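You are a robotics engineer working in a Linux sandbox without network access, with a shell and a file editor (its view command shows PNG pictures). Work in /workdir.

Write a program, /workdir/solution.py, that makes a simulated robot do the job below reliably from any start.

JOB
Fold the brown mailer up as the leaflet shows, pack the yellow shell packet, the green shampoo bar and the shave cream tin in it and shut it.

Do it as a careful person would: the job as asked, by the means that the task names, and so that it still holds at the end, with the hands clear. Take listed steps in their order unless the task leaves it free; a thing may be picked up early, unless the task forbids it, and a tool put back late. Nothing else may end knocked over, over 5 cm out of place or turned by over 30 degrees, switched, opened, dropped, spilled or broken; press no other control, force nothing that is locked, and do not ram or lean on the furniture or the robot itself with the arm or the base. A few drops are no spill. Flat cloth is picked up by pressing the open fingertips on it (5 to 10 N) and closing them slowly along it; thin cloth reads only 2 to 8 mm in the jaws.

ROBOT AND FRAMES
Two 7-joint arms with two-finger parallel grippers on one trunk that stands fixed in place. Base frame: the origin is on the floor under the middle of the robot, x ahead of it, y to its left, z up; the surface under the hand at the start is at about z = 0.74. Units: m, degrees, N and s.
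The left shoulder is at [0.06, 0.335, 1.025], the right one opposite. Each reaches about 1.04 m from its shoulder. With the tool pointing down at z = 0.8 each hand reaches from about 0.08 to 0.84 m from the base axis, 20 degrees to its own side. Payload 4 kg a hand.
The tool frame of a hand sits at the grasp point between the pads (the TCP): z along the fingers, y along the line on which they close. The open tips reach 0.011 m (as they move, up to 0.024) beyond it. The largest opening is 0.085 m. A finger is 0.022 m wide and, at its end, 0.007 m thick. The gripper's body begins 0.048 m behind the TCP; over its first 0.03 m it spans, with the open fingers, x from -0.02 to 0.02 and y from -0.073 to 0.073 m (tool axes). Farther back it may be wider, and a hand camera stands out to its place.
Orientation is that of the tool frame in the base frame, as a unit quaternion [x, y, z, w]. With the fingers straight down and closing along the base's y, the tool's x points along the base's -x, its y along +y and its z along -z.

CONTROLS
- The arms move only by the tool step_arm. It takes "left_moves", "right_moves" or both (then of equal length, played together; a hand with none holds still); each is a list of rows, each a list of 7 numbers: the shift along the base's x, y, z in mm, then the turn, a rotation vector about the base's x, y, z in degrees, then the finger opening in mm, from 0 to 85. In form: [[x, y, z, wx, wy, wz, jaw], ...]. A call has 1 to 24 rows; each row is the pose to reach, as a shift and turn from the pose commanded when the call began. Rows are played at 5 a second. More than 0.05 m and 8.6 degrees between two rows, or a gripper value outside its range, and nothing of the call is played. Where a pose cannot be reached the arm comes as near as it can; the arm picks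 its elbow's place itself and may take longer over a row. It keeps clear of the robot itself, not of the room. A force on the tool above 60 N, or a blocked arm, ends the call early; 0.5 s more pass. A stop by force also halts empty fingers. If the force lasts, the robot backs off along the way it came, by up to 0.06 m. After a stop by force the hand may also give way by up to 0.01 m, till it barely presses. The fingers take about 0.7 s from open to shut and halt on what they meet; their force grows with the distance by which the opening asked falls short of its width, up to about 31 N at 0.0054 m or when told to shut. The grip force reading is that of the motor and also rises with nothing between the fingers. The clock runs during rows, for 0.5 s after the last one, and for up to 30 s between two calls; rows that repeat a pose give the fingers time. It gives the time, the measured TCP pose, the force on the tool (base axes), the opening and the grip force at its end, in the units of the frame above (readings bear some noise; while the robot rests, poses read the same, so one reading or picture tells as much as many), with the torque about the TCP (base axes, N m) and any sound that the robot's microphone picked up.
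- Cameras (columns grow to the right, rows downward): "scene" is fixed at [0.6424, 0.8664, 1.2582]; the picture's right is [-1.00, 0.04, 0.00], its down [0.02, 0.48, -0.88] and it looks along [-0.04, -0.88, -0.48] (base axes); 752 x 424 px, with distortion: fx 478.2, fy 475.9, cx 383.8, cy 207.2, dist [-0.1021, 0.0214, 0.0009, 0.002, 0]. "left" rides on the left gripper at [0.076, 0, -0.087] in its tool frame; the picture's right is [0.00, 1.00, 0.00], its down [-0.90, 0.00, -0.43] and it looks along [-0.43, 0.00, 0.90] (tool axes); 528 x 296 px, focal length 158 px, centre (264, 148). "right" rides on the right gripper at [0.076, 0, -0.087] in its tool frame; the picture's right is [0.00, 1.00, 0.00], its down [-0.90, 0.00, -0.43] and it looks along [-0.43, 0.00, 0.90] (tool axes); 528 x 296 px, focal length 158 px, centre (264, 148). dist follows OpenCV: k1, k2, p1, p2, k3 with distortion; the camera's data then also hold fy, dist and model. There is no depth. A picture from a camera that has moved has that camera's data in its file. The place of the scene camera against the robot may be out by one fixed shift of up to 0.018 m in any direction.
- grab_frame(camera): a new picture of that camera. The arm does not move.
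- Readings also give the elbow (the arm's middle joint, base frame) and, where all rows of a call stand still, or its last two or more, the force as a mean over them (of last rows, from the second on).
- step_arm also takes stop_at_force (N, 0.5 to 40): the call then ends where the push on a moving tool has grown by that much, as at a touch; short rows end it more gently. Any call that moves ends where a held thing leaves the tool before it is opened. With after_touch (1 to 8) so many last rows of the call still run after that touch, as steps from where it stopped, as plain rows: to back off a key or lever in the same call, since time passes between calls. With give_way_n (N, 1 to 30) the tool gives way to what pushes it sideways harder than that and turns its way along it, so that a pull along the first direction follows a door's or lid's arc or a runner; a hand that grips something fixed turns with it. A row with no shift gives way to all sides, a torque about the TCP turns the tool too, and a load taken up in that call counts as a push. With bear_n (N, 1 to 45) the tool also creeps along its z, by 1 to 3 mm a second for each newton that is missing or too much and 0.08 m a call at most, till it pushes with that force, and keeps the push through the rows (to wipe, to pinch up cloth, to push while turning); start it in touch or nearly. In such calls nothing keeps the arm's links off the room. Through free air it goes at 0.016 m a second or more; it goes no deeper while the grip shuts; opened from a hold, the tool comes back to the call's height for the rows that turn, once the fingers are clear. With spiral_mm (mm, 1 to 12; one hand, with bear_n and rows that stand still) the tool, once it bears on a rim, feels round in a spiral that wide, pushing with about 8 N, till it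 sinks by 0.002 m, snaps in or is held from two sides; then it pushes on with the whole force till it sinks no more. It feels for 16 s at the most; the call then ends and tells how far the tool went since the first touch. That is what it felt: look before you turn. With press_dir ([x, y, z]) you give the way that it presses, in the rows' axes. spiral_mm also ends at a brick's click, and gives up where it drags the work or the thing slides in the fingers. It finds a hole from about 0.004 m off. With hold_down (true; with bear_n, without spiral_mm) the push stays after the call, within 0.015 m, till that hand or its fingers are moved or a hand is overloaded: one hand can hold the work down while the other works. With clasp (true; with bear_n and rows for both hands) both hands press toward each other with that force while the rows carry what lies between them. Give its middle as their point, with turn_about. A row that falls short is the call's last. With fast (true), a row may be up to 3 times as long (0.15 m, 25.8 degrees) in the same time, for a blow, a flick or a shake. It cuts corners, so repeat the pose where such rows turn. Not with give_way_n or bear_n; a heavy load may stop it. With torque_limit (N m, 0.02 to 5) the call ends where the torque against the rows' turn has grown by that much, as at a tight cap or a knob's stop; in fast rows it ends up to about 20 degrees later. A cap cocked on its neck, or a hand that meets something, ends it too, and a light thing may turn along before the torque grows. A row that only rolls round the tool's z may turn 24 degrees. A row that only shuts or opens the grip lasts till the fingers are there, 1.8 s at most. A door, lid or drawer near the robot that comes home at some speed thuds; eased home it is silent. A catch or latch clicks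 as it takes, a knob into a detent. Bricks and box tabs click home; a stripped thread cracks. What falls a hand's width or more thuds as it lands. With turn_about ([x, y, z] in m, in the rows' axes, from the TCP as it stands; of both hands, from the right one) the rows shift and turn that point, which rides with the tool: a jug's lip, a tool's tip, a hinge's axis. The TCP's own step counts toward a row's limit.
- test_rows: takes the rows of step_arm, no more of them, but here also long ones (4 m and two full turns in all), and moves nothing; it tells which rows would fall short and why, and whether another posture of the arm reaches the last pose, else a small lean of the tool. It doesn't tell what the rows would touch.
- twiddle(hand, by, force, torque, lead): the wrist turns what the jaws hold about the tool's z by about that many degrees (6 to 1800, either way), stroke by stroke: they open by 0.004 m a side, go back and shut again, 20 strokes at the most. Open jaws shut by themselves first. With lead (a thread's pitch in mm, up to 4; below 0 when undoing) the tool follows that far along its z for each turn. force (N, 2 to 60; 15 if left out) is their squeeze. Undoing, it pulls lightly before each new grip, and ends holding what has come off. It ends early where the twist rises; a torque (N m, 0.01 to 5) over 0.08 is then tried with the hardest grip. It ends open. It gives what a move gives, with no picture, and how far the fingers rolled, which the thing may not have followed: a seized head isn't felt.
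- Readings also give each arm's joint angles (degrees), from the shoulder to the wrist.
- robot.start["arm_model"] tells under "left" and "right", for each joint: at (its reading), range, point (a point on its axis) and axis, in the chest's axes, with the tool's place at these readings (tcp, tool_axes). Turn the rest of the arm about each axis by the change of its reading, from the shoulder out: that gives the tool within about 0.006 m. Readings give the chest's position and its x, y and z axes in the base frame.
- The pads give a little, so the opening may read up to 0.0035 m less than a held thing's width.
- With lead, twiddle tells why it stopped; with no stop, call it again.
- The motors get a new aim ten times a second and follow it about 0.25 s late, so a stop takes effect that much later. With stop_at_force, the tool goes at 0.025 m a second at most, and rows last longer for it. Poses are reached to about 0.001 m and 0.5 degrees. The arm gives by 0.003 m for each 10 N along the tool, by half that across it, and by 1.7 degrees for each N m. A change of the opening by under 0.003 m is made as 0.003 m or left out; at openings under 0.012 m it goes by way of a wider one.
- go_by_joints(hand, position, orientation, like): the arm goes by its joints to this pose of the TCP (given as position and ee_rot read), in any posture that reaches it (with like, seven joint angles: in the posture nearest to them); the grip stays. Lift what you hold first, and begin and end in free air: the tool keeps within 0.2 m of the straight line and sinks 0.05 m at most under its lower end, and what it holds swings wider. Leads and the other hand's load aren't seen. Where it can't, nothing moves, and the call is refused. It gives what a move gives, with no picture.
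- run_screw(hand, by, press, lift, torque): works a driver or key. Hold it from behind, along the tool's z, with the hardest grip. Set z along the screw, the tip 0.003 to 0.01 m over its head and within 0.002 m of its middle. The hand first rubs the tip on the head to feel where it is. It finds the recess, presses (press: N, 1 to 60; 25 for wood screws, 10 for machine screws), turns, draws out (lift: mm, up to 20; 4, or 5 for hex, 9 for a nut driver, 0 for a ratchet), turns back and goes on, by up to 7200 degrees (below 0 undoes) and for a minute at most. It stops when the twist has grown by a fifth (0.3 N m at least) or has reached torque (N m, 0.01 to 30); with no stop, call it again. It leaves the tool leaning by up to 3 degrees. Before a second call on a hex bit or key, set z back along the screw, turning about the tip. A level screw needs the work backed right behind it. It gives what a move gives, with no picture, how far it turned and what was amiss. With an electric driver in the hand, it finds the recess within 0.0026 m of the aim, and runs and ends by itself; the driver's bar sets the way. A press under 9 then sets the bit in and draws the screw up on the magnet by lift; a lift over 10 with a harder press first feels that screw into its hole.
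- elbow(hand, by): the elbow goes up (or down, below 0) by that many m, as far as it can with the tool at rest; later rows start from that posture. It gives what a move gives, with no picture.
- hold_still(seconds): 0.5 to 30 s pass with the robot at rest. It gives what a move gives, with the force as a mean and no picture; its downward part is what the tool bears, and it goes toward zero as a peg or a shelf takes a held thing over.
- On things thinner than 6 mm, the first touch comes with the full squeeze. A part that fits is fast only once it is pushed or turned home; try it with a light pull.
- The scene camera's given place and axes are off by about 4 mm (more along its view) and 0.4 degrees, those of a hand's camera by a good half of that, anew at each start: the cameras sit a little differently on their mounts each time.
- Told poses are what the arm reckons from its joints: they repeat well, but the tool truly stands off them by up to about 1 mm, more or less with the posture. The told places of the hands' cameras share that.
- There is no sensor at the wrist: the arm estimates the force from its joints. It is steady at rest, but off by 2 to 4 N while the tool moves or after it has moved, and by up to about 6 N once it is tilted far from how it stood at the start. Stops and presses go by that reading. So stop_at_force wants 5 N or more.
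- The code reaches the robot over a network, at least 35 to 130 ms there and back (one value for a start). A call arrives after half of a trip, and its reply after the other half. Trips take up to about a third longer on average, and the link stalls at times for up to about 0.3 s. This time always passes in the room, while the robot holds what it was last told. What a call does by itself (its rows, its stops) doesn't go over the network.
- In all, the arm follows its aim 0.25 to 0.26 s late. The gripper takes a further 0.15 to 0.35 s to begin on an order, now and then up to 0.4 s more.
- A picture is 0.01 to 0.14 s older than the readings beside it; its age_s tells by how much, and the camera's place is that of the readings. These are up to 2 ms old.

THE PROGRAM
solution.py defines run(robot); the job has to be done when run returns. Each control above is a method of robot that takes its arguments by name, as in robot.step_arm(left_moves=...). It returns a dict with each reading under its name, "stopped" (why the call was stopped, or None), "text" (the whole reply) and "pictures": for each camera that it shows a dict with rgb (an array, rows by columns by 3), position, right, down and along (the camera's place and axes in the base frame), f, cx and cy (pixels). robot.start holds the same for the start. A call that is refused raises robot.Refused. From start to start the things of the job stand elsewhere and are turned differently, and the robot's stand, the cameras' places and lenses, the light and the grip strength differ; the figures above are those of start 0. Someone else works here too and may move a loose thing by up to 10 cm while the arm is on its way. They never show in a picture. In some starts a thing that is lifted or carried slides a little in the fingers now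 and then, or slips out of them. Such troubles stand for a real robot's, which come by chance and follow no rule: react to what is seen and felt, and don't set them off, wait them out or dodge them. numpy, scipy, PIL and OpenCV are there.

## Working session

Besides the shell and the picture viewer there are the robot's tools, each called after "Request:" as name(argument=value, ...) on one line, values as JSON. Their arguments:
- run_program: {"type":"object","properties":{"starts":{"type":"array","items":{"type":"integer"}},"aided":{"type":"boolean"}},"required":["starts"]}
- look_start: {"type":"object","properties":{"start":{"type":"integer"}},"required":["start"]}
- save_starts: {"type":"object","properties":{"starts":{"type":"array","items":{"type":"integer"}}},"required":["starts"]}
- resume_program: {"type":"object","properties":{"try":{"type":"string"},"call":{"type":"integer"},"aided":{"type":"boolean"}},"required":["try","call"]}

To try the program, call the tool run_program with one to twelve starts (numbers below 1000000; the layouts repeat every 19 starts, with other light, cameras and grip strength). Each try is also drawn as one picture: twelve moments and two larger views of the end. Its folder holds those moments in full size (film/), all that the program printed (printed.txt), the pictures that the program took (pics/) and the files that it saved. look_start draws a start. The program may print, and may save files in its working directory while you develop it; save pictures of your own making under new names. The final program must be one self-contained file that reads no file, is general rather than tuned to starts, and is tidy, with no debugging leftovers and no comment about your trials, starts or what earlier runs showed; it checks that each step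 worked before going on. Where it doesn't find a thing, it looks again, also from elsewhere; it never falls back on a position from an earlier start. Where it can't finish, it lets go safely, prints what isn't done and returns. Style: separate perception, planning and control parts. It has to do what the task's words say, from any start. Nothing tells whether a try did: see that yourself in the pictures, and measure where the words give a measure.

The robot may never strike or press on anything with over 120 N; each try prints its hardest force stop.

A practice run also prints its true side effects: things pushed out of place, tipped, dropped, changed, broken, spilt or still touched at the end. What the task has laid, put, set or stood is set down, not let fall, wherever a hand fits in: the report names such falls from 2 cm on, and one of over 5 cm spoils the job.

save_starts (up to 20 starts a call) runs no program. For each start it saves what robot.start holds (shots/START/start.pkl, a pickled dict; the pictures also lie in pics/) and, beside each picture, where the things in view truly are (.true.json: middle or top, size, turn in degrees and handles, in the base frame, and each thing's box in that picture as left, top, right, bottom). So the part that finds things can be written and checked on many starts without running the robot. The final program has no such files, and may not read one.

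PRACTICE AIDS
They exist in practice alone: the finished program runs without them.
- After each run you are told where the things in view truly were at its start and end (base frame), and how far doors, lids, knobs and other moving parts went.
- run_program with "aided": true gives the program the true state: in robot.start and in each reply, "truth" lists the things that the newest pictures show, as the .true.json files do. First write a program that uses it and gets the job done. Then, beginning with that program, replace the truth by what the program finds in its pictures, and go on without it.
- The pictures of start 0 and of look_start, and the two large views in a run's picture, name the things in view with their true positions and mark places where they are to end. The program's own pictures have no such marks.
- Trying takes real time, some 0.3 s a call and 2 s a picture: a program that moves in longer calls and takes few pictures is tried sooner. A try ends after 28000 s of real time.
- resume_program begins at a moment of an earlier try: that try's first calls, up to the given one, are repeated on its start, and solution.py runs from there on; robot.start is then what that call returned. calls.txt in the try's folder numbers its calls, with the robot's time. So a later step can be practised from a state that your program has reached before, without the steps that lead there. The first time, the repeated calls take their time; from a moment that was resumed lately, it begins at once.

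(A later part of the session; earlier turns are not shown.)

```bash
cd /workdir; cat src/30_planning.py
```

```text
# ======================================================================================
# Planning: fingertip paths in the mailer's frame. sx is -1 for its left side and 1 for its
# right, sy is -1 for its front and 1 for its back.
# ======================================================================================

# point is the place of the middle between the fingertips, shifted by offset along the tool's axes.
Pose = namedtuple('Pose', 'point axes jaw offset', defaults=(vec(0, 0, 0),))
# Poses that are passed in one go, with so many mm and degrees to a row.
Stroke = namedtuple('Stroke', 'poses speed turn', defaults=(40, 8))

HALF = CARD / 2
RIM = 74.0
ABOVE_RIM = 105.0
SHOULDER = vec(60, 335)
ARM_POSTURE = [0, 30, -30, 85, 20, 70, -30]


def at(x, y, z, axes, jaw=0):
    return Pose(vec(x, y, z), axes, jaw)


def shifted(pose, x, y, z):
    return pose._replace(point=pose.point + vec(x, y, z))


def outward(sx):
    return 90 - 90 * sx


def tool_axes(fingers, camera):
    return np.column_stack([camera, np.cross(fingers, camera), fingers])


def down(camera, lean=0, toward=0):
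    """Fingers down with the camera at one azimuth, the wrist then leaned toward another."""
    return rot(heading(toward + 90), lean) @ tool_axes(-Z, heading(camera))


def slanted(camera, *wrist):
    """As down, with the wrist in a given direction from the fingertips."""
    return down(camera, np.degrees(np.arccos(unit(wrist)[2])), azimuth_of(wrist))


def standoff(axes, normal, fingers=(-1, 1)):
    """How far the ends of the shut fingers stand out from their middle against a face's normal."""
    corners = [(x, finger * y, z) for x in (-PAD_HALF, PAD_HALF) for finger in fingers
               for y, z in ((0, 0), (PAD, 0), (FINGER, -6.5))]
    return (-(corners @ axes.T) @ normal).max()


def against(point, normal, axes, gap=0.0):
    """Shut fingers on the face of a panel whose middle plane passes the point."""
    return Pose(point + normal * (HALF + gap + standoff(axes, normal)), axes, 0)


def finger_against(point, normal, axes, finger, jaw, gap=0.0):
    """One finger of an open hand on the face of a panel; finger is its sign along the tool's y."""
    tip = point + normal * (HALF + gap + standoff(axes, normal, [finger]))
    return Pose(tip, axes, jaw, Y * finger * jaw / 2)


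def finger_toward(axes, direction):
    return 1 if axes[:, 1] @ direction > 0 else -1


def end_wall(sy, angle, radius, x):
    """A point of the front or back wall at a fold angle, and the normal of its outer face."""
    c, s = cos_sin(angle)
    return vec(x, sy * (FLOOR_Y + radius * c), HALF + radius * s), vec(0, sy * s, -c)


def side_wall(sx, angle, radius, y=0):
    c, s = cos_sin(angle)
    return vec(sx * (FLOOR_X + radius * c), y, HALF + radius * s), vec(sx * s, 0, -c)


def lid_plane(angle):
    """The lid's hinge, the direction along the lid and its inner normal, at a fold angle."""
    c, s = cos_sin(angle)
    return vec(0, 60, 72.5), vec(0, -s, c), vec(0, -c, -s)


def tuck_flap(lid, tuck, radius, x):
    hinge, along, _ = lid_plane(lid)
    _, flap, inner = lid_plane(lid + tuck)
    return hinge + along * LID + flap * radius + X * x, -inner


def lookout(index):
    """Poses in the base frame from which the two cameras survey the table."""
    x, y, z, azimuth = ((500, 0, 200, 0), (600, -100, 260, 0), (450, 0, 280, 60))[index]
    return {'left': at(x, y + 250, z, down(azimuth), 85), 'right': at(x - 30, y - 170, z, down(azimuth), 85)}


def beside(sx, azimuth, jaw=14, distance=240):
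    """A hand upright and clear of the mailer, on its own side."""
    return at(sx * distance, -30, 130, down(azimuth), jaw)


def floor_hold(sx):
    """The way down between the walls to the floor, with the wrist leaning away from the other arm."""
    on_floor = at(46 * sx, -4, 12, down(outward(sx), 8, outward(sx)), 14)
    return [shifted(on_floor, 100 * sx, -26, 100), shifted(on_floor, 10 * sx, -20, 85),
            shifted(on_floor, 7 * sx, -4, 55), on_floor]


def rim_hold(sx):
    on_rim = at(102 * sx, -18, 82, down(outward(sx), 25, outward(sx)), 60)
    return [shifted(on_rim, 100 * sx, -2, 45), shifted(on_rim, 15 * sx, 0, 22), on_rim]


def clearance(mailer, board):
    """The least distance between the board and those parts of the mailer that are near the table."""
    points = mailer.edge_points()
    beyond = np.abs(board.to_own(points[points[:, 2] < TABLE + 60])[:, :2]) - BOARD.outline.max(0)
    return (np.linalg.norm(np.maximum(beyond, 0), axis=1) + np.minimum(beyond.max(1), 0)).min()


def work_place(mailer, board, table_edge):
    """Square to the robot, where both hands reach the flaps still to be folded and have room beside the board.

    While the lid lies flat, the blank stays near the table's edge, clear of what stands behind it.
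    """
    ys = np.arange(225, 400, 5)
    xs, room, yaw, shape = np.interp(ys, (230, 300), (474, 445)), 25, mailer.state['yaw'], mailer
    if mailer.state['back'] < 70:
        xs = np.clip(table_edge + 240, 444, np.maximum(xs - 16, 444))
        room, yaw, shape = 16, -90, mailer.copy(dict.fromkeys(mailer.slabs, 0.0))
    elif min(mailer.state['left wall'], mailer.state['right wall']) > 70:
        room = 140
    places = [vec(max(x, table_edge + 100), y, yaw) for x, y in zip(xs, ys)]
    return next((place for place in places if clearance(shape.copy(zip(PLACE, place)), board) > room), places[-1])


def slide_grips(places, table_edge):
    """A spot for each hand on flat panels, far apart, on the table and within reach at all places."""
    spots = [(133, 0), (205, 0), (120, 95), (50, 95)]
    if places[0].state['front'] < 10:
        spots += [(120, -92), (50, -95)]
    spots = [vec(sx * x, y, 0) for sx in SIDE for x, y in spots] + [vec(x, 190, 0) for x in (-50, 50)]

    def usable(sx):
        tracks = [np.array([place.to_base(spot) for place in places]) for spot in spots]
        reaches = [np.linalg.norm(track[:, :2] - SHOULDER * (1, -sx), axis=1) for track in tracks]
        return [(spot, track) for spot, track, reach in zip(spots, tracks, reaches)
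                if track[:, 0].min() > table_edge + 50 and 290 < reach.min() and reach.max() < 700]

    def worth(left, right, gap):
        return min(np.linalg.norm(left - right), 260) + 0.3 * min(gap, 260) - 0.3 * np.linalg.norm(left + right)
    pairs = [(left, right, (left_track - right_track)[:, 1].min())
             for left, left_track in usable(-1) for right, right_track in usable(1)]
    pairs = [pair for pair in pairs if pair[2] > 160]
    return dict(zip(SIDE.values(), max(pairs, key=lambda pair: worth(*pair)))) if pairs else None


def slide_route(mailer, goal, board):
    """Places (x, y, yaw) through which the mailer slides to the goal without sweeping the board."""
    start = vec(*(mailer.state[name] for name in PLACE))
    change = vec(*(goal - start)[:2], wrap(goal[2] - start[2]))

    def route(bulge):
        return [start + change * t + Y * bulge * np.sin(np.pi * t) ** 0.5 for t in np.linspace(0, 1, 9)[1:-1]]

    def room(bulge):
        return min(clearance(mailer.copy(zip(PLACE, place)), board) for place in route(bulge))
    bulge = next((bulge for bulge in range(0, 100, 10) if room(bulge) > 18), 100)
    return [mailer.copy(zip(PLACE, place)) for place in route(bulge) + [start + change]]


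def slide_stretch(mailer, goal, board, table_edge):
    """The longest first part of the way to the goal that one pair of grips can do, and these grips."""
    places = slide_route(mailer, goal, board)
    for count in range(len(places), 0, -1):
        grips = slide_grips([mailer] + places[:count], table_edge)
        if grips:
            return places[:count], grips
    return None, None


def pry(edge, azimuth, side, radius, jaw, overlap, roll, advance=0, last_roll=0, last_lean=35):
    """Gets a fingertip under the edge of a flap that lies flat on the table.

    One fingertip is pressed against the edge and lifts it by friction as the hand rolls over the
    other, which lies toward side. A small turn puts that other one into the gap, and the hand
    leans back over it. Returns the pose over the edge and the strokes from there.
    """
    normal, edge, span = heading(azimuth), vec(*edge, 0), jaw + PAD
    upright, swing = down(azimuth + 180), np.degrees(2.6 / span)
    lifter = vec(PAD_HALF, -finger_toward(upright, side) * span / 2, 0)
    wedge = vec(PAD_HALF, -lifter[1], -span * np.tan(np.radians(roll)))
    corners = np.array([(x, y, 0) for x in (-PAD_HALF, PAD_HALF) for y in (-jaw / 2 - PAD, jaw / 2 + PAD)])

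    def axes(yaw, rolled, lean):
        return (rot(np.cross(Z, normal), lean) @ rot(np.cross(Z, side), rolled)
                @ rot(np.cross(side, normal), yaw) @ upright)

    def skimming(tool, offset):
        return -((corners - offset) @ tool.T)[:, 2].min()

    def lifted(depth, z):
        return edge - normal * (depth + radius - np.sqrt(radius ** 2 - z ** 2)) + Z * z
    level = axes(swing, 0, 0)
    push = [Pose(edge + normal * gap, level, jaw, lifter) for gap in (4, -overlap)]
    lift = []
    for t in np.linspace(0, 1, 7):
        tool = axes(swing, roll * t, 5 * t * t)
        lift.append(Pose(lifted(overlap + advance * t, skimming(tool, lifter)), tool, jaw, lifter))
    tool = axes(0, roll, 5)
    gap = lift[-1].point + tool @ (wedge - lifter)
    swap = [lift[-1]._replace(axes=tool), Pose(gap - normal * advance / 4, axes(-swing, roll, 7), jaw, wedge)]
    lean = []
    for t in np.linspace(0, 1, 7)[1:]:
        tool = axes(-1.5 * swing, roll + (last_roll - roll) * t, 7 + (last_lean - 7) * t)
        z = max(gap[2], 0.5 + skimming(tool, wedge))
        lean.append(Pose(lifted(overlap * (1 - t / 2) + 1.25 * advance, z) + side * span, tool, jaw, wedge))
    ready = Pose(edge + normal * 6 + Z * 5, level, jaw, lifter)
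    return ready, [Stroke(push, 4), Stroke(lift, 3, 1.5), Stroke(swap, 40, 2), Stroke(lean, 40, 4)]


def before_front(angle):
    """The right hand before the front wall at some angle.

    It leans toward the robot as far as there is room for the wrist, and aside to keep off the left shoulder.
    """
    return rot(X, np.interp(angle, (15, 65, 150), (21, 30, 37))) @ down(90, 12, 0)


def raise_front(overlap):
    """From flat to 65 degrees."""
    ready, strokes = pry((22, -FLOOR_Y - WALL), 270, X, WALL, 30, overlap, 12, last_roll=12, last_lean=20)
    under = strokes[-1].poses[-1]
    poses = [Pose(under.point + vec(0, 3, 6), before_front(0), 0, vec(PAD_HALF, 0, under.offset[2] - 3))]
    for angle in (30, 40, 52):
        point, normal = end_wall(-1, angle, WALL, 50)
        poses.append(Pose(point + normal * HALF, before_front(angle), 0, vec(PAD_HALF, 0, -13)))
    return ready, strokes + [Stroke(poses + [push_front(65)])]


def push_front(angle):
    return against(*end_wall(-1, angle, 60, 35), before_front(angle))


def carry_back(angle, lean=70):
    """The back wall and lid at an angle, with the tuck flap's left edge lying on the fingers."""
    point, normal = end_wall(1, angle, 207, -TUCK_X)
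    c, s = cos_sin(angle)
    thickness = FINGER * s + PAD_HALF * abs(c) / cos_sin(lean)[1]
    return Pose(point + normal * (HALF + thickness), down(0, lean, 180), 0, -22 * Z)


def raise_back(overlap):
    """From flat to 50 degrees."""
    ready, strokes = pry((-TUCK_X, 283), 180, -Y, 1e4, 20, overlap, 13, advance=4)
    return ready, strokes + [Stroke([carry_back(12, 50), carry_back(22, 60), carry_back(35, 68), carry_back(50)], 40, 5)]


def push_end(sy, angle, x=None, radius=60):
    """The left hand on the outside of the front or back wall."""
    if sy > 0:
        axes, middle = slanted(0, -0.35, 0.42, 0.84), 0
    else:
        axes, middle = slanted(0, -0.5, np.interp(angle, (90, 140), (0.05, -0.2)), 0.84), -20
    return against(*end_wall(sy, angle, radius, middle if x is None else x), axes)


def from_side(sx, lean, back=0, twist=0):
    """The wrist leaning out to one side and by some degrees back, the camera on top but twisted toward the lid."""
    return down(outward(-sx) + sx * (back - twist), lean, outward(sx) + sx * back)


def ear_lookout(sx):
    """The way to a low view of the ears. The wrist leans away from the robot first, so that it stays bent."""
    return [at(225 * sx, -15, 100, slanted(90 + 50 * sx, 0.3 * sx, 0.3, 0.9)),
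            at(200 * sx, 0, 70, slanted(90 + 70 * sx, 0.6 * sx, 0.25, 0.75)),
            at(190 * sx, 0, 45, from_side(sx, 45, 0, 15))]


def push_ear(sx, sy, angle, gap=0):
    """A hand that reaches in low from the side, on the outer face of an ear."""
    c, s = cos_sin(angle)
    back = sy * np.interp(angle, (0, 130, 160), (12, 0, -6))
    if sy > 0:
        axes, radius = from_side(sx, 60, back), 29
    else:
        axes = from_side(sx, np.interp(angle, (-40, 90), (46, 55)), back, 42)
        radius = np.interp(angle, (-40, 40), (46, 29))
    return against(vec(sx * (EAR_X + radius * c), sy * (60 - radius * s), 16), vec(sx * s, sy * c, 0), axes, gap)


def fold_ear(sx, sy, angle):
    """The way round or over an ear that stands at an angle, the stroke that folds it and the way out."""
    start = int(np.clip(angle + 9, -40, 60))
    if sy > 0:
        ready = push_ear(sx, sy, start, 22)
        way_in = [at(185 * sx, 90, 38, from_side(sx, 55, 4, 10)),
                  shifted(ready, 56 * sx, 20, 15)._replace(axes=from_side(sx, 58, 6)), shifted(ready, 20 * sx, 14, 4)]
    else:
        ready = shifted(push_ear(sx, sy, start), 0, -32, 0)
        way_in = [at(170 * sx, -40, 85, from_side(sx, 45, 5, 35)),
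                  shifted(ready, 14 * sx, 0, 70)._replace(axes=from_side(sx, 45, -3, 42)),
                  shifted(ready, 4 * sx, 0, 25)]
    stroke = [push_ear(sx, sy, step) for step in (*range(start, 130, 20), 135, 150, 160)]
    clear = push_ear(sx, sy, 80, 6)
    away = shifted(clear, 65 * sx, 0, 15)._replace(axes=from_side(sx, 55, 4 * sy, 25))
    return way_in + [ready], stroke, [push_ear(sx, sy, step) for step in (140, 120, 100)] + [clear, away]


def nudge_end(sy):
    """The left hand reaches round the end of the front or back wall and nudges it upright."""
    axes = from_side(-1, 60, 14) if sy > 0 else from_side(-1, 46, -6, 42)
    ready, upright = (against(*end_wall(sy, angle, 36, -78), axes) for angle in (68, 97))
    way = [shifted(ready, -85, -10 * sy, 12)._replace(axes=from_side(-1, 50, 4 * sy, 25)), shifted(ready, -40, 0, 5)]
    return way + [ready] + [upright] * 4 + [ready] + way[::-1]


def push_side(sx, angle, radius):
    return against(*side_wall(sx, angle, radius), from_side(sx, 45))


def raise_side(sx, overlap):
    """From flat to 55 degrees."""
    length = CHAIN_END - FLOOR_X
    ready, strokes = pry((sx * CHAIN_END, -11), outward(sx), Y, length, 15, overlap, 17, advance=2)
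    poses = []
    for angle, depth in ((12, 12), (20, 16), (32, 18), (45, 20)):
        point, normal = side_wall(sx, angle, length)
        poses.append(Pose(point + normal * HALF, from_side(sx, 45), 0, vec(PAD_HALF, 0, -depth)))
    return ready, strokes + [Stroke(poses + [push_side(sx, 55, 120)], 40, 5)]


ROLL_Y = -8
WALL_FACE = FLOOR_X + 2.5


def astride(sx, lean=0):
    """Jaws across a side wall, with the camera tipped away from the lid."""
    return rot(X, 18) @ down(90, lean, outward(sx))


def rolling(sx, angle, radius, lean, jaw=None):
    """One finger on the inner wall as it is rolled over by an angle, the other outside the upright side wall."""
    (c, s), (strip_c, strip_s) = cos_sin(angle), cos_sin(min(angle, 90))
    point = vec(sx * (FLOOR_X - STRIP * strip_s - radius * s), ROLL_Y, HALF + WALL + STRIP * strip_c + radius * c)
    axes, normal = astride(sx, lean), vec(sx * c, 0, s)
    finger = finger_toward(axes, -sx * X)
    if jaw is None:
        jaw = (WALL_FACE - sx * finger_against(point, normal, axes, finger, 0).point[0]) / cos_sin(lean)[0]
    return finger_against(point, normal, axes, finger, jaw)


def roll_over(sx):
    """From the hand behind the upright side wall to the inner wall just past level."""
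    climb_up = [against(*side_wall(sx, 90, 90, ROLL_Y), from_side(sx, 40)),
                against(*side_wall(sx, 90, 95, ROLL_Y), astride(sx, 35))]
    over = ((0, 16, 35, 15), (25, 16, 35, 22), (50, 15, 30, 29), (75, 15, 25, 31), (95, 15, 20), (110, 16, 15))
    return [Stroke(climb_up), Stroke([rolling(sx, *step) for step in over], 6)]


def retake_roll(sx, wall):
    """The way onto a rolled side wall that has sprung out to an angle, and the stroke that rights it."""
    def behind(angle):
        axes = astride(sx, np.interp(angle, (60, 90), (28, 20)))
        return finger_against(*side_wall(sx, angle, 60, ROLL_Y), axes, finger_toward(axes, sx * X), 54)
    ready = shifted(behind(wall), 12 * sx, 0, 0)
    return ([shifted(ready, 20 * sx, 0, 85), shifted(ready, 6 * sx, 0, 45)],
            Stroke([ready] + [behind(angle) for angle in np.linspace(wall, 90, 5)], 8))


def roll_down(sx):
    return Stroke([rolling(sx, *step) for step in ((122, 22, 10), (132, 32, 5), (142, 45, 0), (152, 54, 0))], 6)


def pinch_wall(sx, z, jaw, span=None):
    """Jaws on both faces of a side wall, placed as if the outer one touched at the opening span."""
    return at(sx * (WALL_FACE - (span or jaw) / 2), ROLL_Y, z, astride(sx), jaw)


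def lock_tabs(sx):
    """Pinches the double wall low down, so that the tabs slide along the floor, and draws them into their slots."""
    return [Stroke([pinch_wall(sx, 14, 36), pinch_wall(sx, 10, 30)], 4),
            Stroke([pinch_wall(sx, 10, 24)] + [pinch_wall(sx, 11, 20)] * 2, 4),
            Stroke([pinch_wall(sx, 11, 14, 16)] * 3, 4),
            Stroke([pinch_wall(sx, 12, 0, 12)] * 5, 4),
            Stroke([pinch_wall(sx, 5, 0, 11)] * 3, 2),
            Stroke([pinch_wall(sx, 10, 24, 10)] * 4, 4)]


def over_strip(sx):
    """The way up out of the pinch, to shut fingers just over the top of the side wall."""
    ready = at(93 * sx, -3, 86, astride(sx))
    return [at(95 * sx, -12, 88, astride(sx), 24)] + [shifted(ready, 0, -6, 4)] * 2 + [ready]


GRIP_HEIGHT = 3.0


def grasp(good, body, mailer, azimuth, lift=0, jaw=85):
    """The jaws across a good's width, with the camera near an azimuth."""
    if not good.round:
        azimuth += wrap(body.state['yaw'] - mailer.state['yaw'] - azimuth, 180)
    underside = body.origin + Z * (body.slabs['good'].thickness - good.height)
    return Pose(mailer.to_own(underside) + Z * (GRIP_HEIGHT + lift), down(azimuth), jaw)


def grasp_azimuth(good, body, mailer, last):
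    """A camera azimuth inside the wrist's range that leaves room beside the mailer, if possible near the last."""
    across = (body.state['yaw'] - mailer.state['yaw']) % 180
    options = np.arange(0, 181, 45) if good.round else across + vec(-180, 0, 180)
    edges, balls = mailer.to_own(mailer.edge_points()), hand_balls(85)

    def worth(azimuth):
        point, axes = grasp(good, body, mailer, azimuth)[:2]
        centres = point + (balls[:, :3] - Z * tip_beyond_tcp(85)) @ axes.T
        room = (np.linalg.norm(edges[:, None] - centres, axis=-1) - balls[:, 3]).min()
        return min(room, 30) - abs(azimuth - last) / 20
    return max(options[(options > -35) & (options < 225)], key=worth)


def carry_low(start):
    """From a pose over the board round the mailer's wing to its side, just above the other goods."""
    (x, y, _), azimuth = start.point, (azimuth_of(start.axes[:, 0]) + 80) % 360 - 80
    out = 290 if y > -10 else min(max(x, 200), 290)
    return [start, at(max(x, out), y, 46, start.axes, start.jaw),
            at(out, -10, 46, down((azimuth + 225) / 2), start.jaw), at(200, -30, 46, down(225), start.jaw)]


def over_box(jaw):
    """From beside the mailer to above its middle, the jaws along its length and the camera away from the lid."""
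    return [at(195, -30, 110, down(225), jaw), at(80, -20, 110, down(270), jaw), at(0, -8, 110, down(270), jaw)]


def lower_in(pile, slide, jaw):
    """Down onto a pile, with a good that has slid toward the camera by so much."""
    return [at(0, y + slide, z, down(270), jaw) for y, z in ((0, 88), (0, 70), (4, pile + 12), (4, 0))]


def grip_tuck(lid, angle, reach, jaw):
    """The left hand level beside the lid, its jaws across the tuck flap."""
    return Pose(tuck_flap(lid, angle, 35, -reach)[0], rot(X, lid + angle) @ tool_axes(X, -Z), jaw)


def fold_wing(sx, lid):
    """The front finger swings the wing round, then both pinch it against the lid.

    Returns the pose to start from, the strokes up to the pinch and the way out.
    """
    axes, jaw = down(outward(sx), 65, outward(sx)), 46
    hinge, along, inner = lid_plane(lid)
    root, front = hinge + along * 48 + X * sx * LID_X, finger_toward(axes, -Y)

    def swung(angle, gap=0):
        c, s = cos_sin(angle)
        return finger_against(root + 38 * (X * sx * c + inner * s), X * sx * s - inner * c, axes, front, jaw, gap)

    def pinched(depth, opening, slack=0):
        return Pose(root - X * sx * depth - inner * (HALF + slack), axes, opening, -Y * front * opening / 2)
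    strokes = [Stroke([swung(angle) for angle in range(0, 91, 15)], 8),
               Stroke([pinched(15, jaw, 7), pinched(30, jaw - 4, 3)], 8),
               Stroke([pinched(32, opening) for opening in (32, 22, 16, 12, 12)])]
    way_out = [pinched(32, 20), pinched(30, 40, 3)] + [pinched(depth, jaw, 7) for depth in (30, 10, -15, -80)]
    return swung(0, 15), strokes, Stroke(way_out, 15)


def shut_lid(lid, tuck):
    """One fingertip on the lid and one on the tuck flap steer the flap in behind the front wall.

    Returns the pose to start from and the strokes from there.
    """
    x, axes = 20, down(180, 28, 0)

    def on_tuck(lid_angle, tuck_angle, radius, gap=0, jaw=62):
        point, normal = tuck_flap(lid_angle, tuck_angle, radius, x)
        return Pose(point + normal * (HALF + gap) + Y * jaw / 2, axes, jaw, -X * PAD_HALF)

    def on_both(lid_angle, tuck_angle, setback, radius, gap=0):
        hinge, along, inner = lid_plane(lid_angle)
        rear = hinge + along * (LID - setback) - inner * HALF + X * x
        point, normal = tuck_flap(lid_angle, tuck_angle, radius, x)
        front = point + normal * (HALF + gap)
        span = rear - front
        return Pose((rear + front) / 2, rot(X, azimuth_of(span[1:])) @ axes, np.linalg.norm(span), -X * PAD_HALF)
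    bent = min(lid + 12, 48)
    bend = [on_tuck(lid, tuck, 33), on_tuck((lid + bent) / 2, 85, 35), on_tuck(bent, 102, 36)]
    lower = ((12, 102, 14, 36), (22, 104, 20, 37), (35, 108, 26, 38), (48, 113, 30, 38))
    enter = ((56, 113, 30, 38), (64, 112, 30, 36), (70, 107, 30, 32), (74, 100, 28, 28, 8), (82, 95, 25, 18, 20),
             (88, 90, 22, 8, 30))
    return on_tuck(lid, tuck, 33, 15), [Stroke(bend + [on_both(*step) for step in lower if step[0] >= bent], 8),
                                        Stroke([on_both(*step) for step in enter], 5)]
```

```bash
cd /workdir; cat src/40_control.py
```

```text
# ======================================================================================
# Control
# ======================================================================================

class Failure(Exception):
    """A step did not work."""


class OutOfReach(Failure):
    """An arm has fallen well short of a pose."""


Tool = namedtuple('Tool', 'position axes jaw')
MAST = vec(-30, 0)


def between(start, end, speed, turn):
    """How many rows lie between two tool poses."""
    length = max(np.linalg.norm(end.position - start.position) / speed,
                 np.linalg.norm(turn_between(start.axes, end.axes)) / turn)
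    return max(1, int(np.ceil(length - 1e-6)))


def blend(start, end, count):
    rotation = turn_between(start.axes, end.axes)
    return [Tool(start.position + t * (end.position - start.position), turned(t * rotation) @ start.axes,
                 start.jaw + t * (end.jaw - start.jaw)) for t in np.arange(1, count + 1) / count]


class Arm:
    """One arm's kinematics, to foresee where its elbow goes and to know what it hides."""

    def __init__(self, model, chest, side):
        self.side = side
        self.zero, self.range = np.array(model['at']), np.array(model['range'])
        self.points, self.tcp = (1000 * (np.array(model[key]) + chest) for key in ('point', 'tcp'))
        self.joint_axes = np.array([unit(axis) for axis in model['axis']])
        self.tool = Rotation.from_matrix(np.array(model['tool_axes']).T).as_matrix()

    def forward(self, joints):
        """The TCP, the tool's axes, a point on each joint and the Jacobian (lengths in 0.3 m)."""
        axes, origin, points, directions = np.eye(3), np.zeros(3), [], []
        for point, axis, angle in zip(self.points, self.joint_axes, joints - self.zero):
            points.append(axes @ point + origin)
            directions.append(axes @ axis)
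            step = rot(axis, angle)
            axes, origin = axes @ step, origin + axes @ (point - step @ point)
        tcp, points, directions = axes @ self.tcp + origin, np.array(points), np.array(directions)
        return tcp, axes @ self.tool, points, np.hstack([np.cross(directions, tcp - points) / 300, directions]).T

    def follow(self, joints, position, axes):
        """The joints after the shortest way to a tool pose."""
        for _ in range(8):
            tcp, tool, _, jacobian = self.forward(joints)
            error = np.r_[np.degrees((position - tcp) / 300), turn_between(tool, axes)]
            if np.linalg.norm(error) < 0.05:
                break
            step = jacobian.T @ np.linalg.solve(jacobian @ jacobian.T + 1e-4 * np.eye(6), error)
            joints = np.clip(joints + step * min(1, 12 / np.abs(step).max()), *self.range.T)
        return joints

    def raised(self, joints):
        """The joints with the elbow at its highest and the tool where it is."""
        position, axes = self.forward(joints)[:2]
        for _ in range(40):
            _, _, points, jacobian = self.forward(joints)
            idle = np.linalg.svd(jacobian)[2][-1]
            drift = idle[:3] @ np.cross(jacobian[3:, :3].T, points[3] - points[:3])
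            if abs(drift[2]) < max(0.1 * np.linalg.norm(drift), 1):
                break
            joints = self.follow(joints + idle * np.sign(drift[2]) * 5, position, axes)
        return joints

    def strain(self, joints):
        """Grows as a joint nears its limit, the wrist straightens, or the elbow sinks or swings out or in."""
        shoulder, elbow, wrist = self.forward(joints)[2][[1, 3, 5]]
        out = -self.side * elbow[1] - max(abs(shoulder[1]), -self.side * wrist[1])
        inward = self.side * unit(np.cross(Z, wrist - shoulder)) @ (elbow - shoulder)
        margin = np.minimum(joints - self.range[:, 0], self.range[:, 1] - joints)
        excess = [(out - 20) / 25 if self.side > 0 else (out - 135) / 50, min(inward - 155, 215 - abs(elbow[1])) / 50,
                  (175 - np.linalg.norm(elbow[:2] - MAST)) / 50, (TABLE + 220 - elbow[2]) / 50,
                  (22 - abs(joints[5])) / 12, *(1 - margin / 15)]
        return np.maximum(excess, 0).sum()

    def trail(self, joints, tools):
        """The joints at the start and after each tool pose."""
        return list(accumulate(tools, lambda last, tool: self.follow(last, tool.position, tool.axes), initial=joints))

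    def when_to_raise(self, joints, tools):
        """After how many of the tool poses raising the elbow eases the way most; after all if it gains nothing."""
        def cost(trail):
            return sum(max(self.strain(joints) - 0.2, 0) ** 2 for joints in trail[1:])
        trail = self.trail(joints, tools)
        costs = {len(tools): 0.7 * cost(trail) - 0.1}
        if costs[len(tools)] > 0:
            for index in range(0, len(tools), 2):
                costs[index] = cost(trail[:index + 1]) + cost(self.trail(self.raised(trail[index]), tools[index:]))
                if max(map(self.strain, trail[index + 1:index + 3])) > max(self.strain(joints), 0.4):
                    break
        return min(costs, key=costs.get)


class Hands:
    """Moves the two hands along poses given in some body's frame, and keeps the last readings."""

    ROWS = 24

    def __init__(self, robot):
        self.robot, self.reading = robot, robot.start
        chest = np.array(robot.start['chest position'])
        self.arms = {hand: Arm(robot.start['arm_model'][hand], chest, sx) for sx, hand in SIDE.items()}
        self.aim = {hand: self.measured(hand, min(self.width(hand), 85)) for hand in self.arms}
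        self.clicks = 0
        self.carrying = False

    def call(self, name, **arguments):
        self.reading = getattr(self.robot, name)(**arguments)
        self.clicks += sum(heard.count('click') for heard in re.findall(r'heard:.*', self.reading['text']))

    def measured(self, hand, jaw):
        return Tool(1000 * np.array(self.reading[f'{hand}_position']),
                    Rotation.from_quat(self.reading[f'{hand}_ee_rot']).as_matrix(), jaw)

    def width(self, hand):
        return 1000 * self.reading[f'{hand}_gripper_width']

    def holds_something(self, hand):
        return self.width(hand) > self.aim[hand].jaw + 1

    def force(self, hand):
        return np.array(self.reading[f'{hand}_wrist_force'])

    def joints(self, hand):
        return np.array(self.reading[f'{hand}_joint angles'], float)

    def pose(self, frame, hand):
        """The pose last asked of a hand."""
        position, axes, jaw = self.aim[hand]
        return Pose(frame.to_own(position + axes[:, 2] * tip_beyond_tcp(jaw)), frame.axes.T @ axes, jaw)

    def tip(self, frame, hand):
        """Where the fingertips are."""
        position, axes, width = self.measured(hand, self.width(hand))
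        return frame.to_own(position + axes[:, 2] * tip_beyond_tcp(width))

    def picture(self, hand):
        return self.robot.grab_frame(camera=hand)['pictures'][hand]

    def blockers(self, hand):
        """Balls (centre, radius) that cover what of the robot may show in a hand's camera."""
        balls = []
        for name, arm in self.arms.items():
            position, axes, jaw = self.measured(name, self.width(name))
            parts = hand_balls(jaw)[:4 if name == hand else None]
            balls += [(position + axes @ part[:3], part[3]) for part in parts]
            if name != hand:
                elbow, _, wrist = arm.forward(self.joints(name))[2][3:6]
                balls += [(point, 60) for point in np.linspace(elbow, wrist, 7)]
        return balls

    @staticmethod
    def tool(frame, pose):
        axes = frame.axes @ pose.axes
        return Tool(frame.to_base(pose.point) - axes @ (pose.offset + Z * tip_beyond_tcp(pose.jaw)), axes, pose.jaw)

    def move(self, frame, paths, speed=40, turn=8, **options):
        """Takes the hands through their lists of poses in step. Tells whether a touch ended it."""
        rows, last = {hand: [] for hand in paths}, dict(self.aim)
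        for index in range(max(map(len, paths.values()))):
            goals = {hand: self.tool(frame, poses[min(index, len(poses) - 1)]) for hand, poses in paths.items()}
            count = max(between(last[hand], goal, speed, turn) for hand, goal in goals.items())
            for hand, goal in goals.items():
                rows[hand] += blend(last[hand], goal, count)
            last = goals
        return self.play(rows, options)

    def travel(self, frame, paths, speed=40):
        """A move that ends at rest in free air, where the aim is brought in line with the readings."""
        length = max(map(len, paths.values())) + 2
        self.move(frame, {hand: poses + poses[-1:] * (length - len(poses)) for hand, poses in paths.items()}, speed)
        for hand in paths:
            self.aim[hand] = self.measured(hand, self.aim[hand].jaw)

    def play(self, rows, options):
        """Sends rows in calls of the length allowed, and goes on where a flap's slip stopped one."""
        stalls = 0
        while any(rows.values()):
            count = min(self.ROWS, *map(len, rows.values()))
            if not options:
                count = self.mind_elbows(rows, count)
            moves = {f'{hand}_moves': [self.row(hand, tool) for tool in tools[:count]] for hand, tools in rows.items()}
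            self.call('step_arm', **moves, **options)
            stop, short = self.reading['stopped'], 'out of reach' in self.reading['text']
            slipped = bool(stop) and 'left the tool' in stop
            if stop:
                row = re.search(r'row (\d+)', self.reading['text'])
                count = int(np.clip(int(row.group(1)) - 2 * slipped, 0, count)) if row else 0
            for hand, tools in rows.items():
                wanted = self.aim[hand] = tools[count - 1] if count else self.aim[hand]
                if stop or short or 'bear_n' in options:
                    position, axes, jaw = self.measured(hand, wanted.jaw)
                    give = (axes.T @ self.force(hand)) * (0.15, 0.15, 0.3) * ('bear_n' in options)
                    self.aim[hand] = Tool(position - axes @ give, axes, jaw)
                if short and not stop and between(self.aim[hand], wanted, 25, 8) > 1:
                    raise OutOfReach('a pose is out of reach')
            if self.carrying and 'right' in rows and not self.holds_something('right'):
                raise Failure('what was carried has left the fingers')
            if stop and not slipped and 'stop_at_force' in options:
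                return True
            stalls += bool(stop)
            if stop and (not slipped or stalls > 6):
                raise Failure(f'the arm was stopped ({stop})')
            rows = {hand: tools[count:] for hand, tools in rows.items()}
            if any(rows.values()):
                gap = max(between(self.aim[hand], tools[0], 45, 8.3) for hand, tools in rows.items())
                rows = {hand: blend(self.aim[hand], tools[0], gap) + tools[1:] for hand, tools in rows.items()}
        return False

    def row(self, hand, tool):
        aim = self.aim[hand]
        return np.r_[tool.position - aim.position, turn_between(aim.axes, tool.axes), np.clip(tool.jaw, 0, 85)].tolist()

    def mind_elbows(self, rows, count):
        """How many rows can be played before an elbow has to go up; one that has to now is raised."""
        for hand in rows:
            safe = self.arms[hand].when_to_raise(self.joints(hand), rows[hand][:count])
            if safe == 0:
                self.call('elbow', hand=hand, by=0.4)
                safe = self.arms[hand].when_to_raise(self.joints(hand), rows[hand][:count]) or count
            count = safe
        return count

    def wrist_flipped(self, hand):
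        return self.joints(hand)[5] < 0

    def take_posture(self, frame, hand, pose):
        tool = self.tool(frame, pose._replace(jaw=self.aim[hand].jaw))
        self.call('go_by_joints', hand=hand, position=(tool.position / 1000).tolist(),
                  orientation=Rotation.from_matrix(tool.axes).as_quat().tolist(), like=ARM_POSTURE)
        self.aim[hand] = tool

    def bear(self, frame, hand, force, rows, direction=-Z, **options):
        """Pushes with a force for so many rows."""
        self.move(frame, {hand: [self.pose(frame, hand)] * rows}, bear_n=force,
                  press_dir=(frame.axes @ unit(direction)).tolist(), **options)

    def touch_down(self, frame, hand, depth):
        return self.move(frame, {hand: [shifted(self.pose(frame, hand), 0, 0, -depth)]}, stop_at_force=6)

    def hold_down(self, frame, hand, force):
        """Presses on what lies under the fingertips and stays so, without pushing it sideways."""
        unloaded = self.force(hand)
        if not self.touch_down(frame, hand, 30):
            raise Failure('there is nothing under the fingertips')
        self.bear(frame, hand, force, 3, hold_down=True)
        ease = (frame.axes.T @ (self.force(hand) - unloaded)) * (0.6, 0.8, 0)
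        poses = [shifted(self.pose(frame, hand), *(share * ease)) for share in (0.5, 1, 1, 1)]
        self.move(frame, {hand: poses}, bear_n=force, press_dir=[0, 0, -1], hold_down=True)

    def wait(self, seconds):
        self.call('hold_still', seconds=seconds)
```

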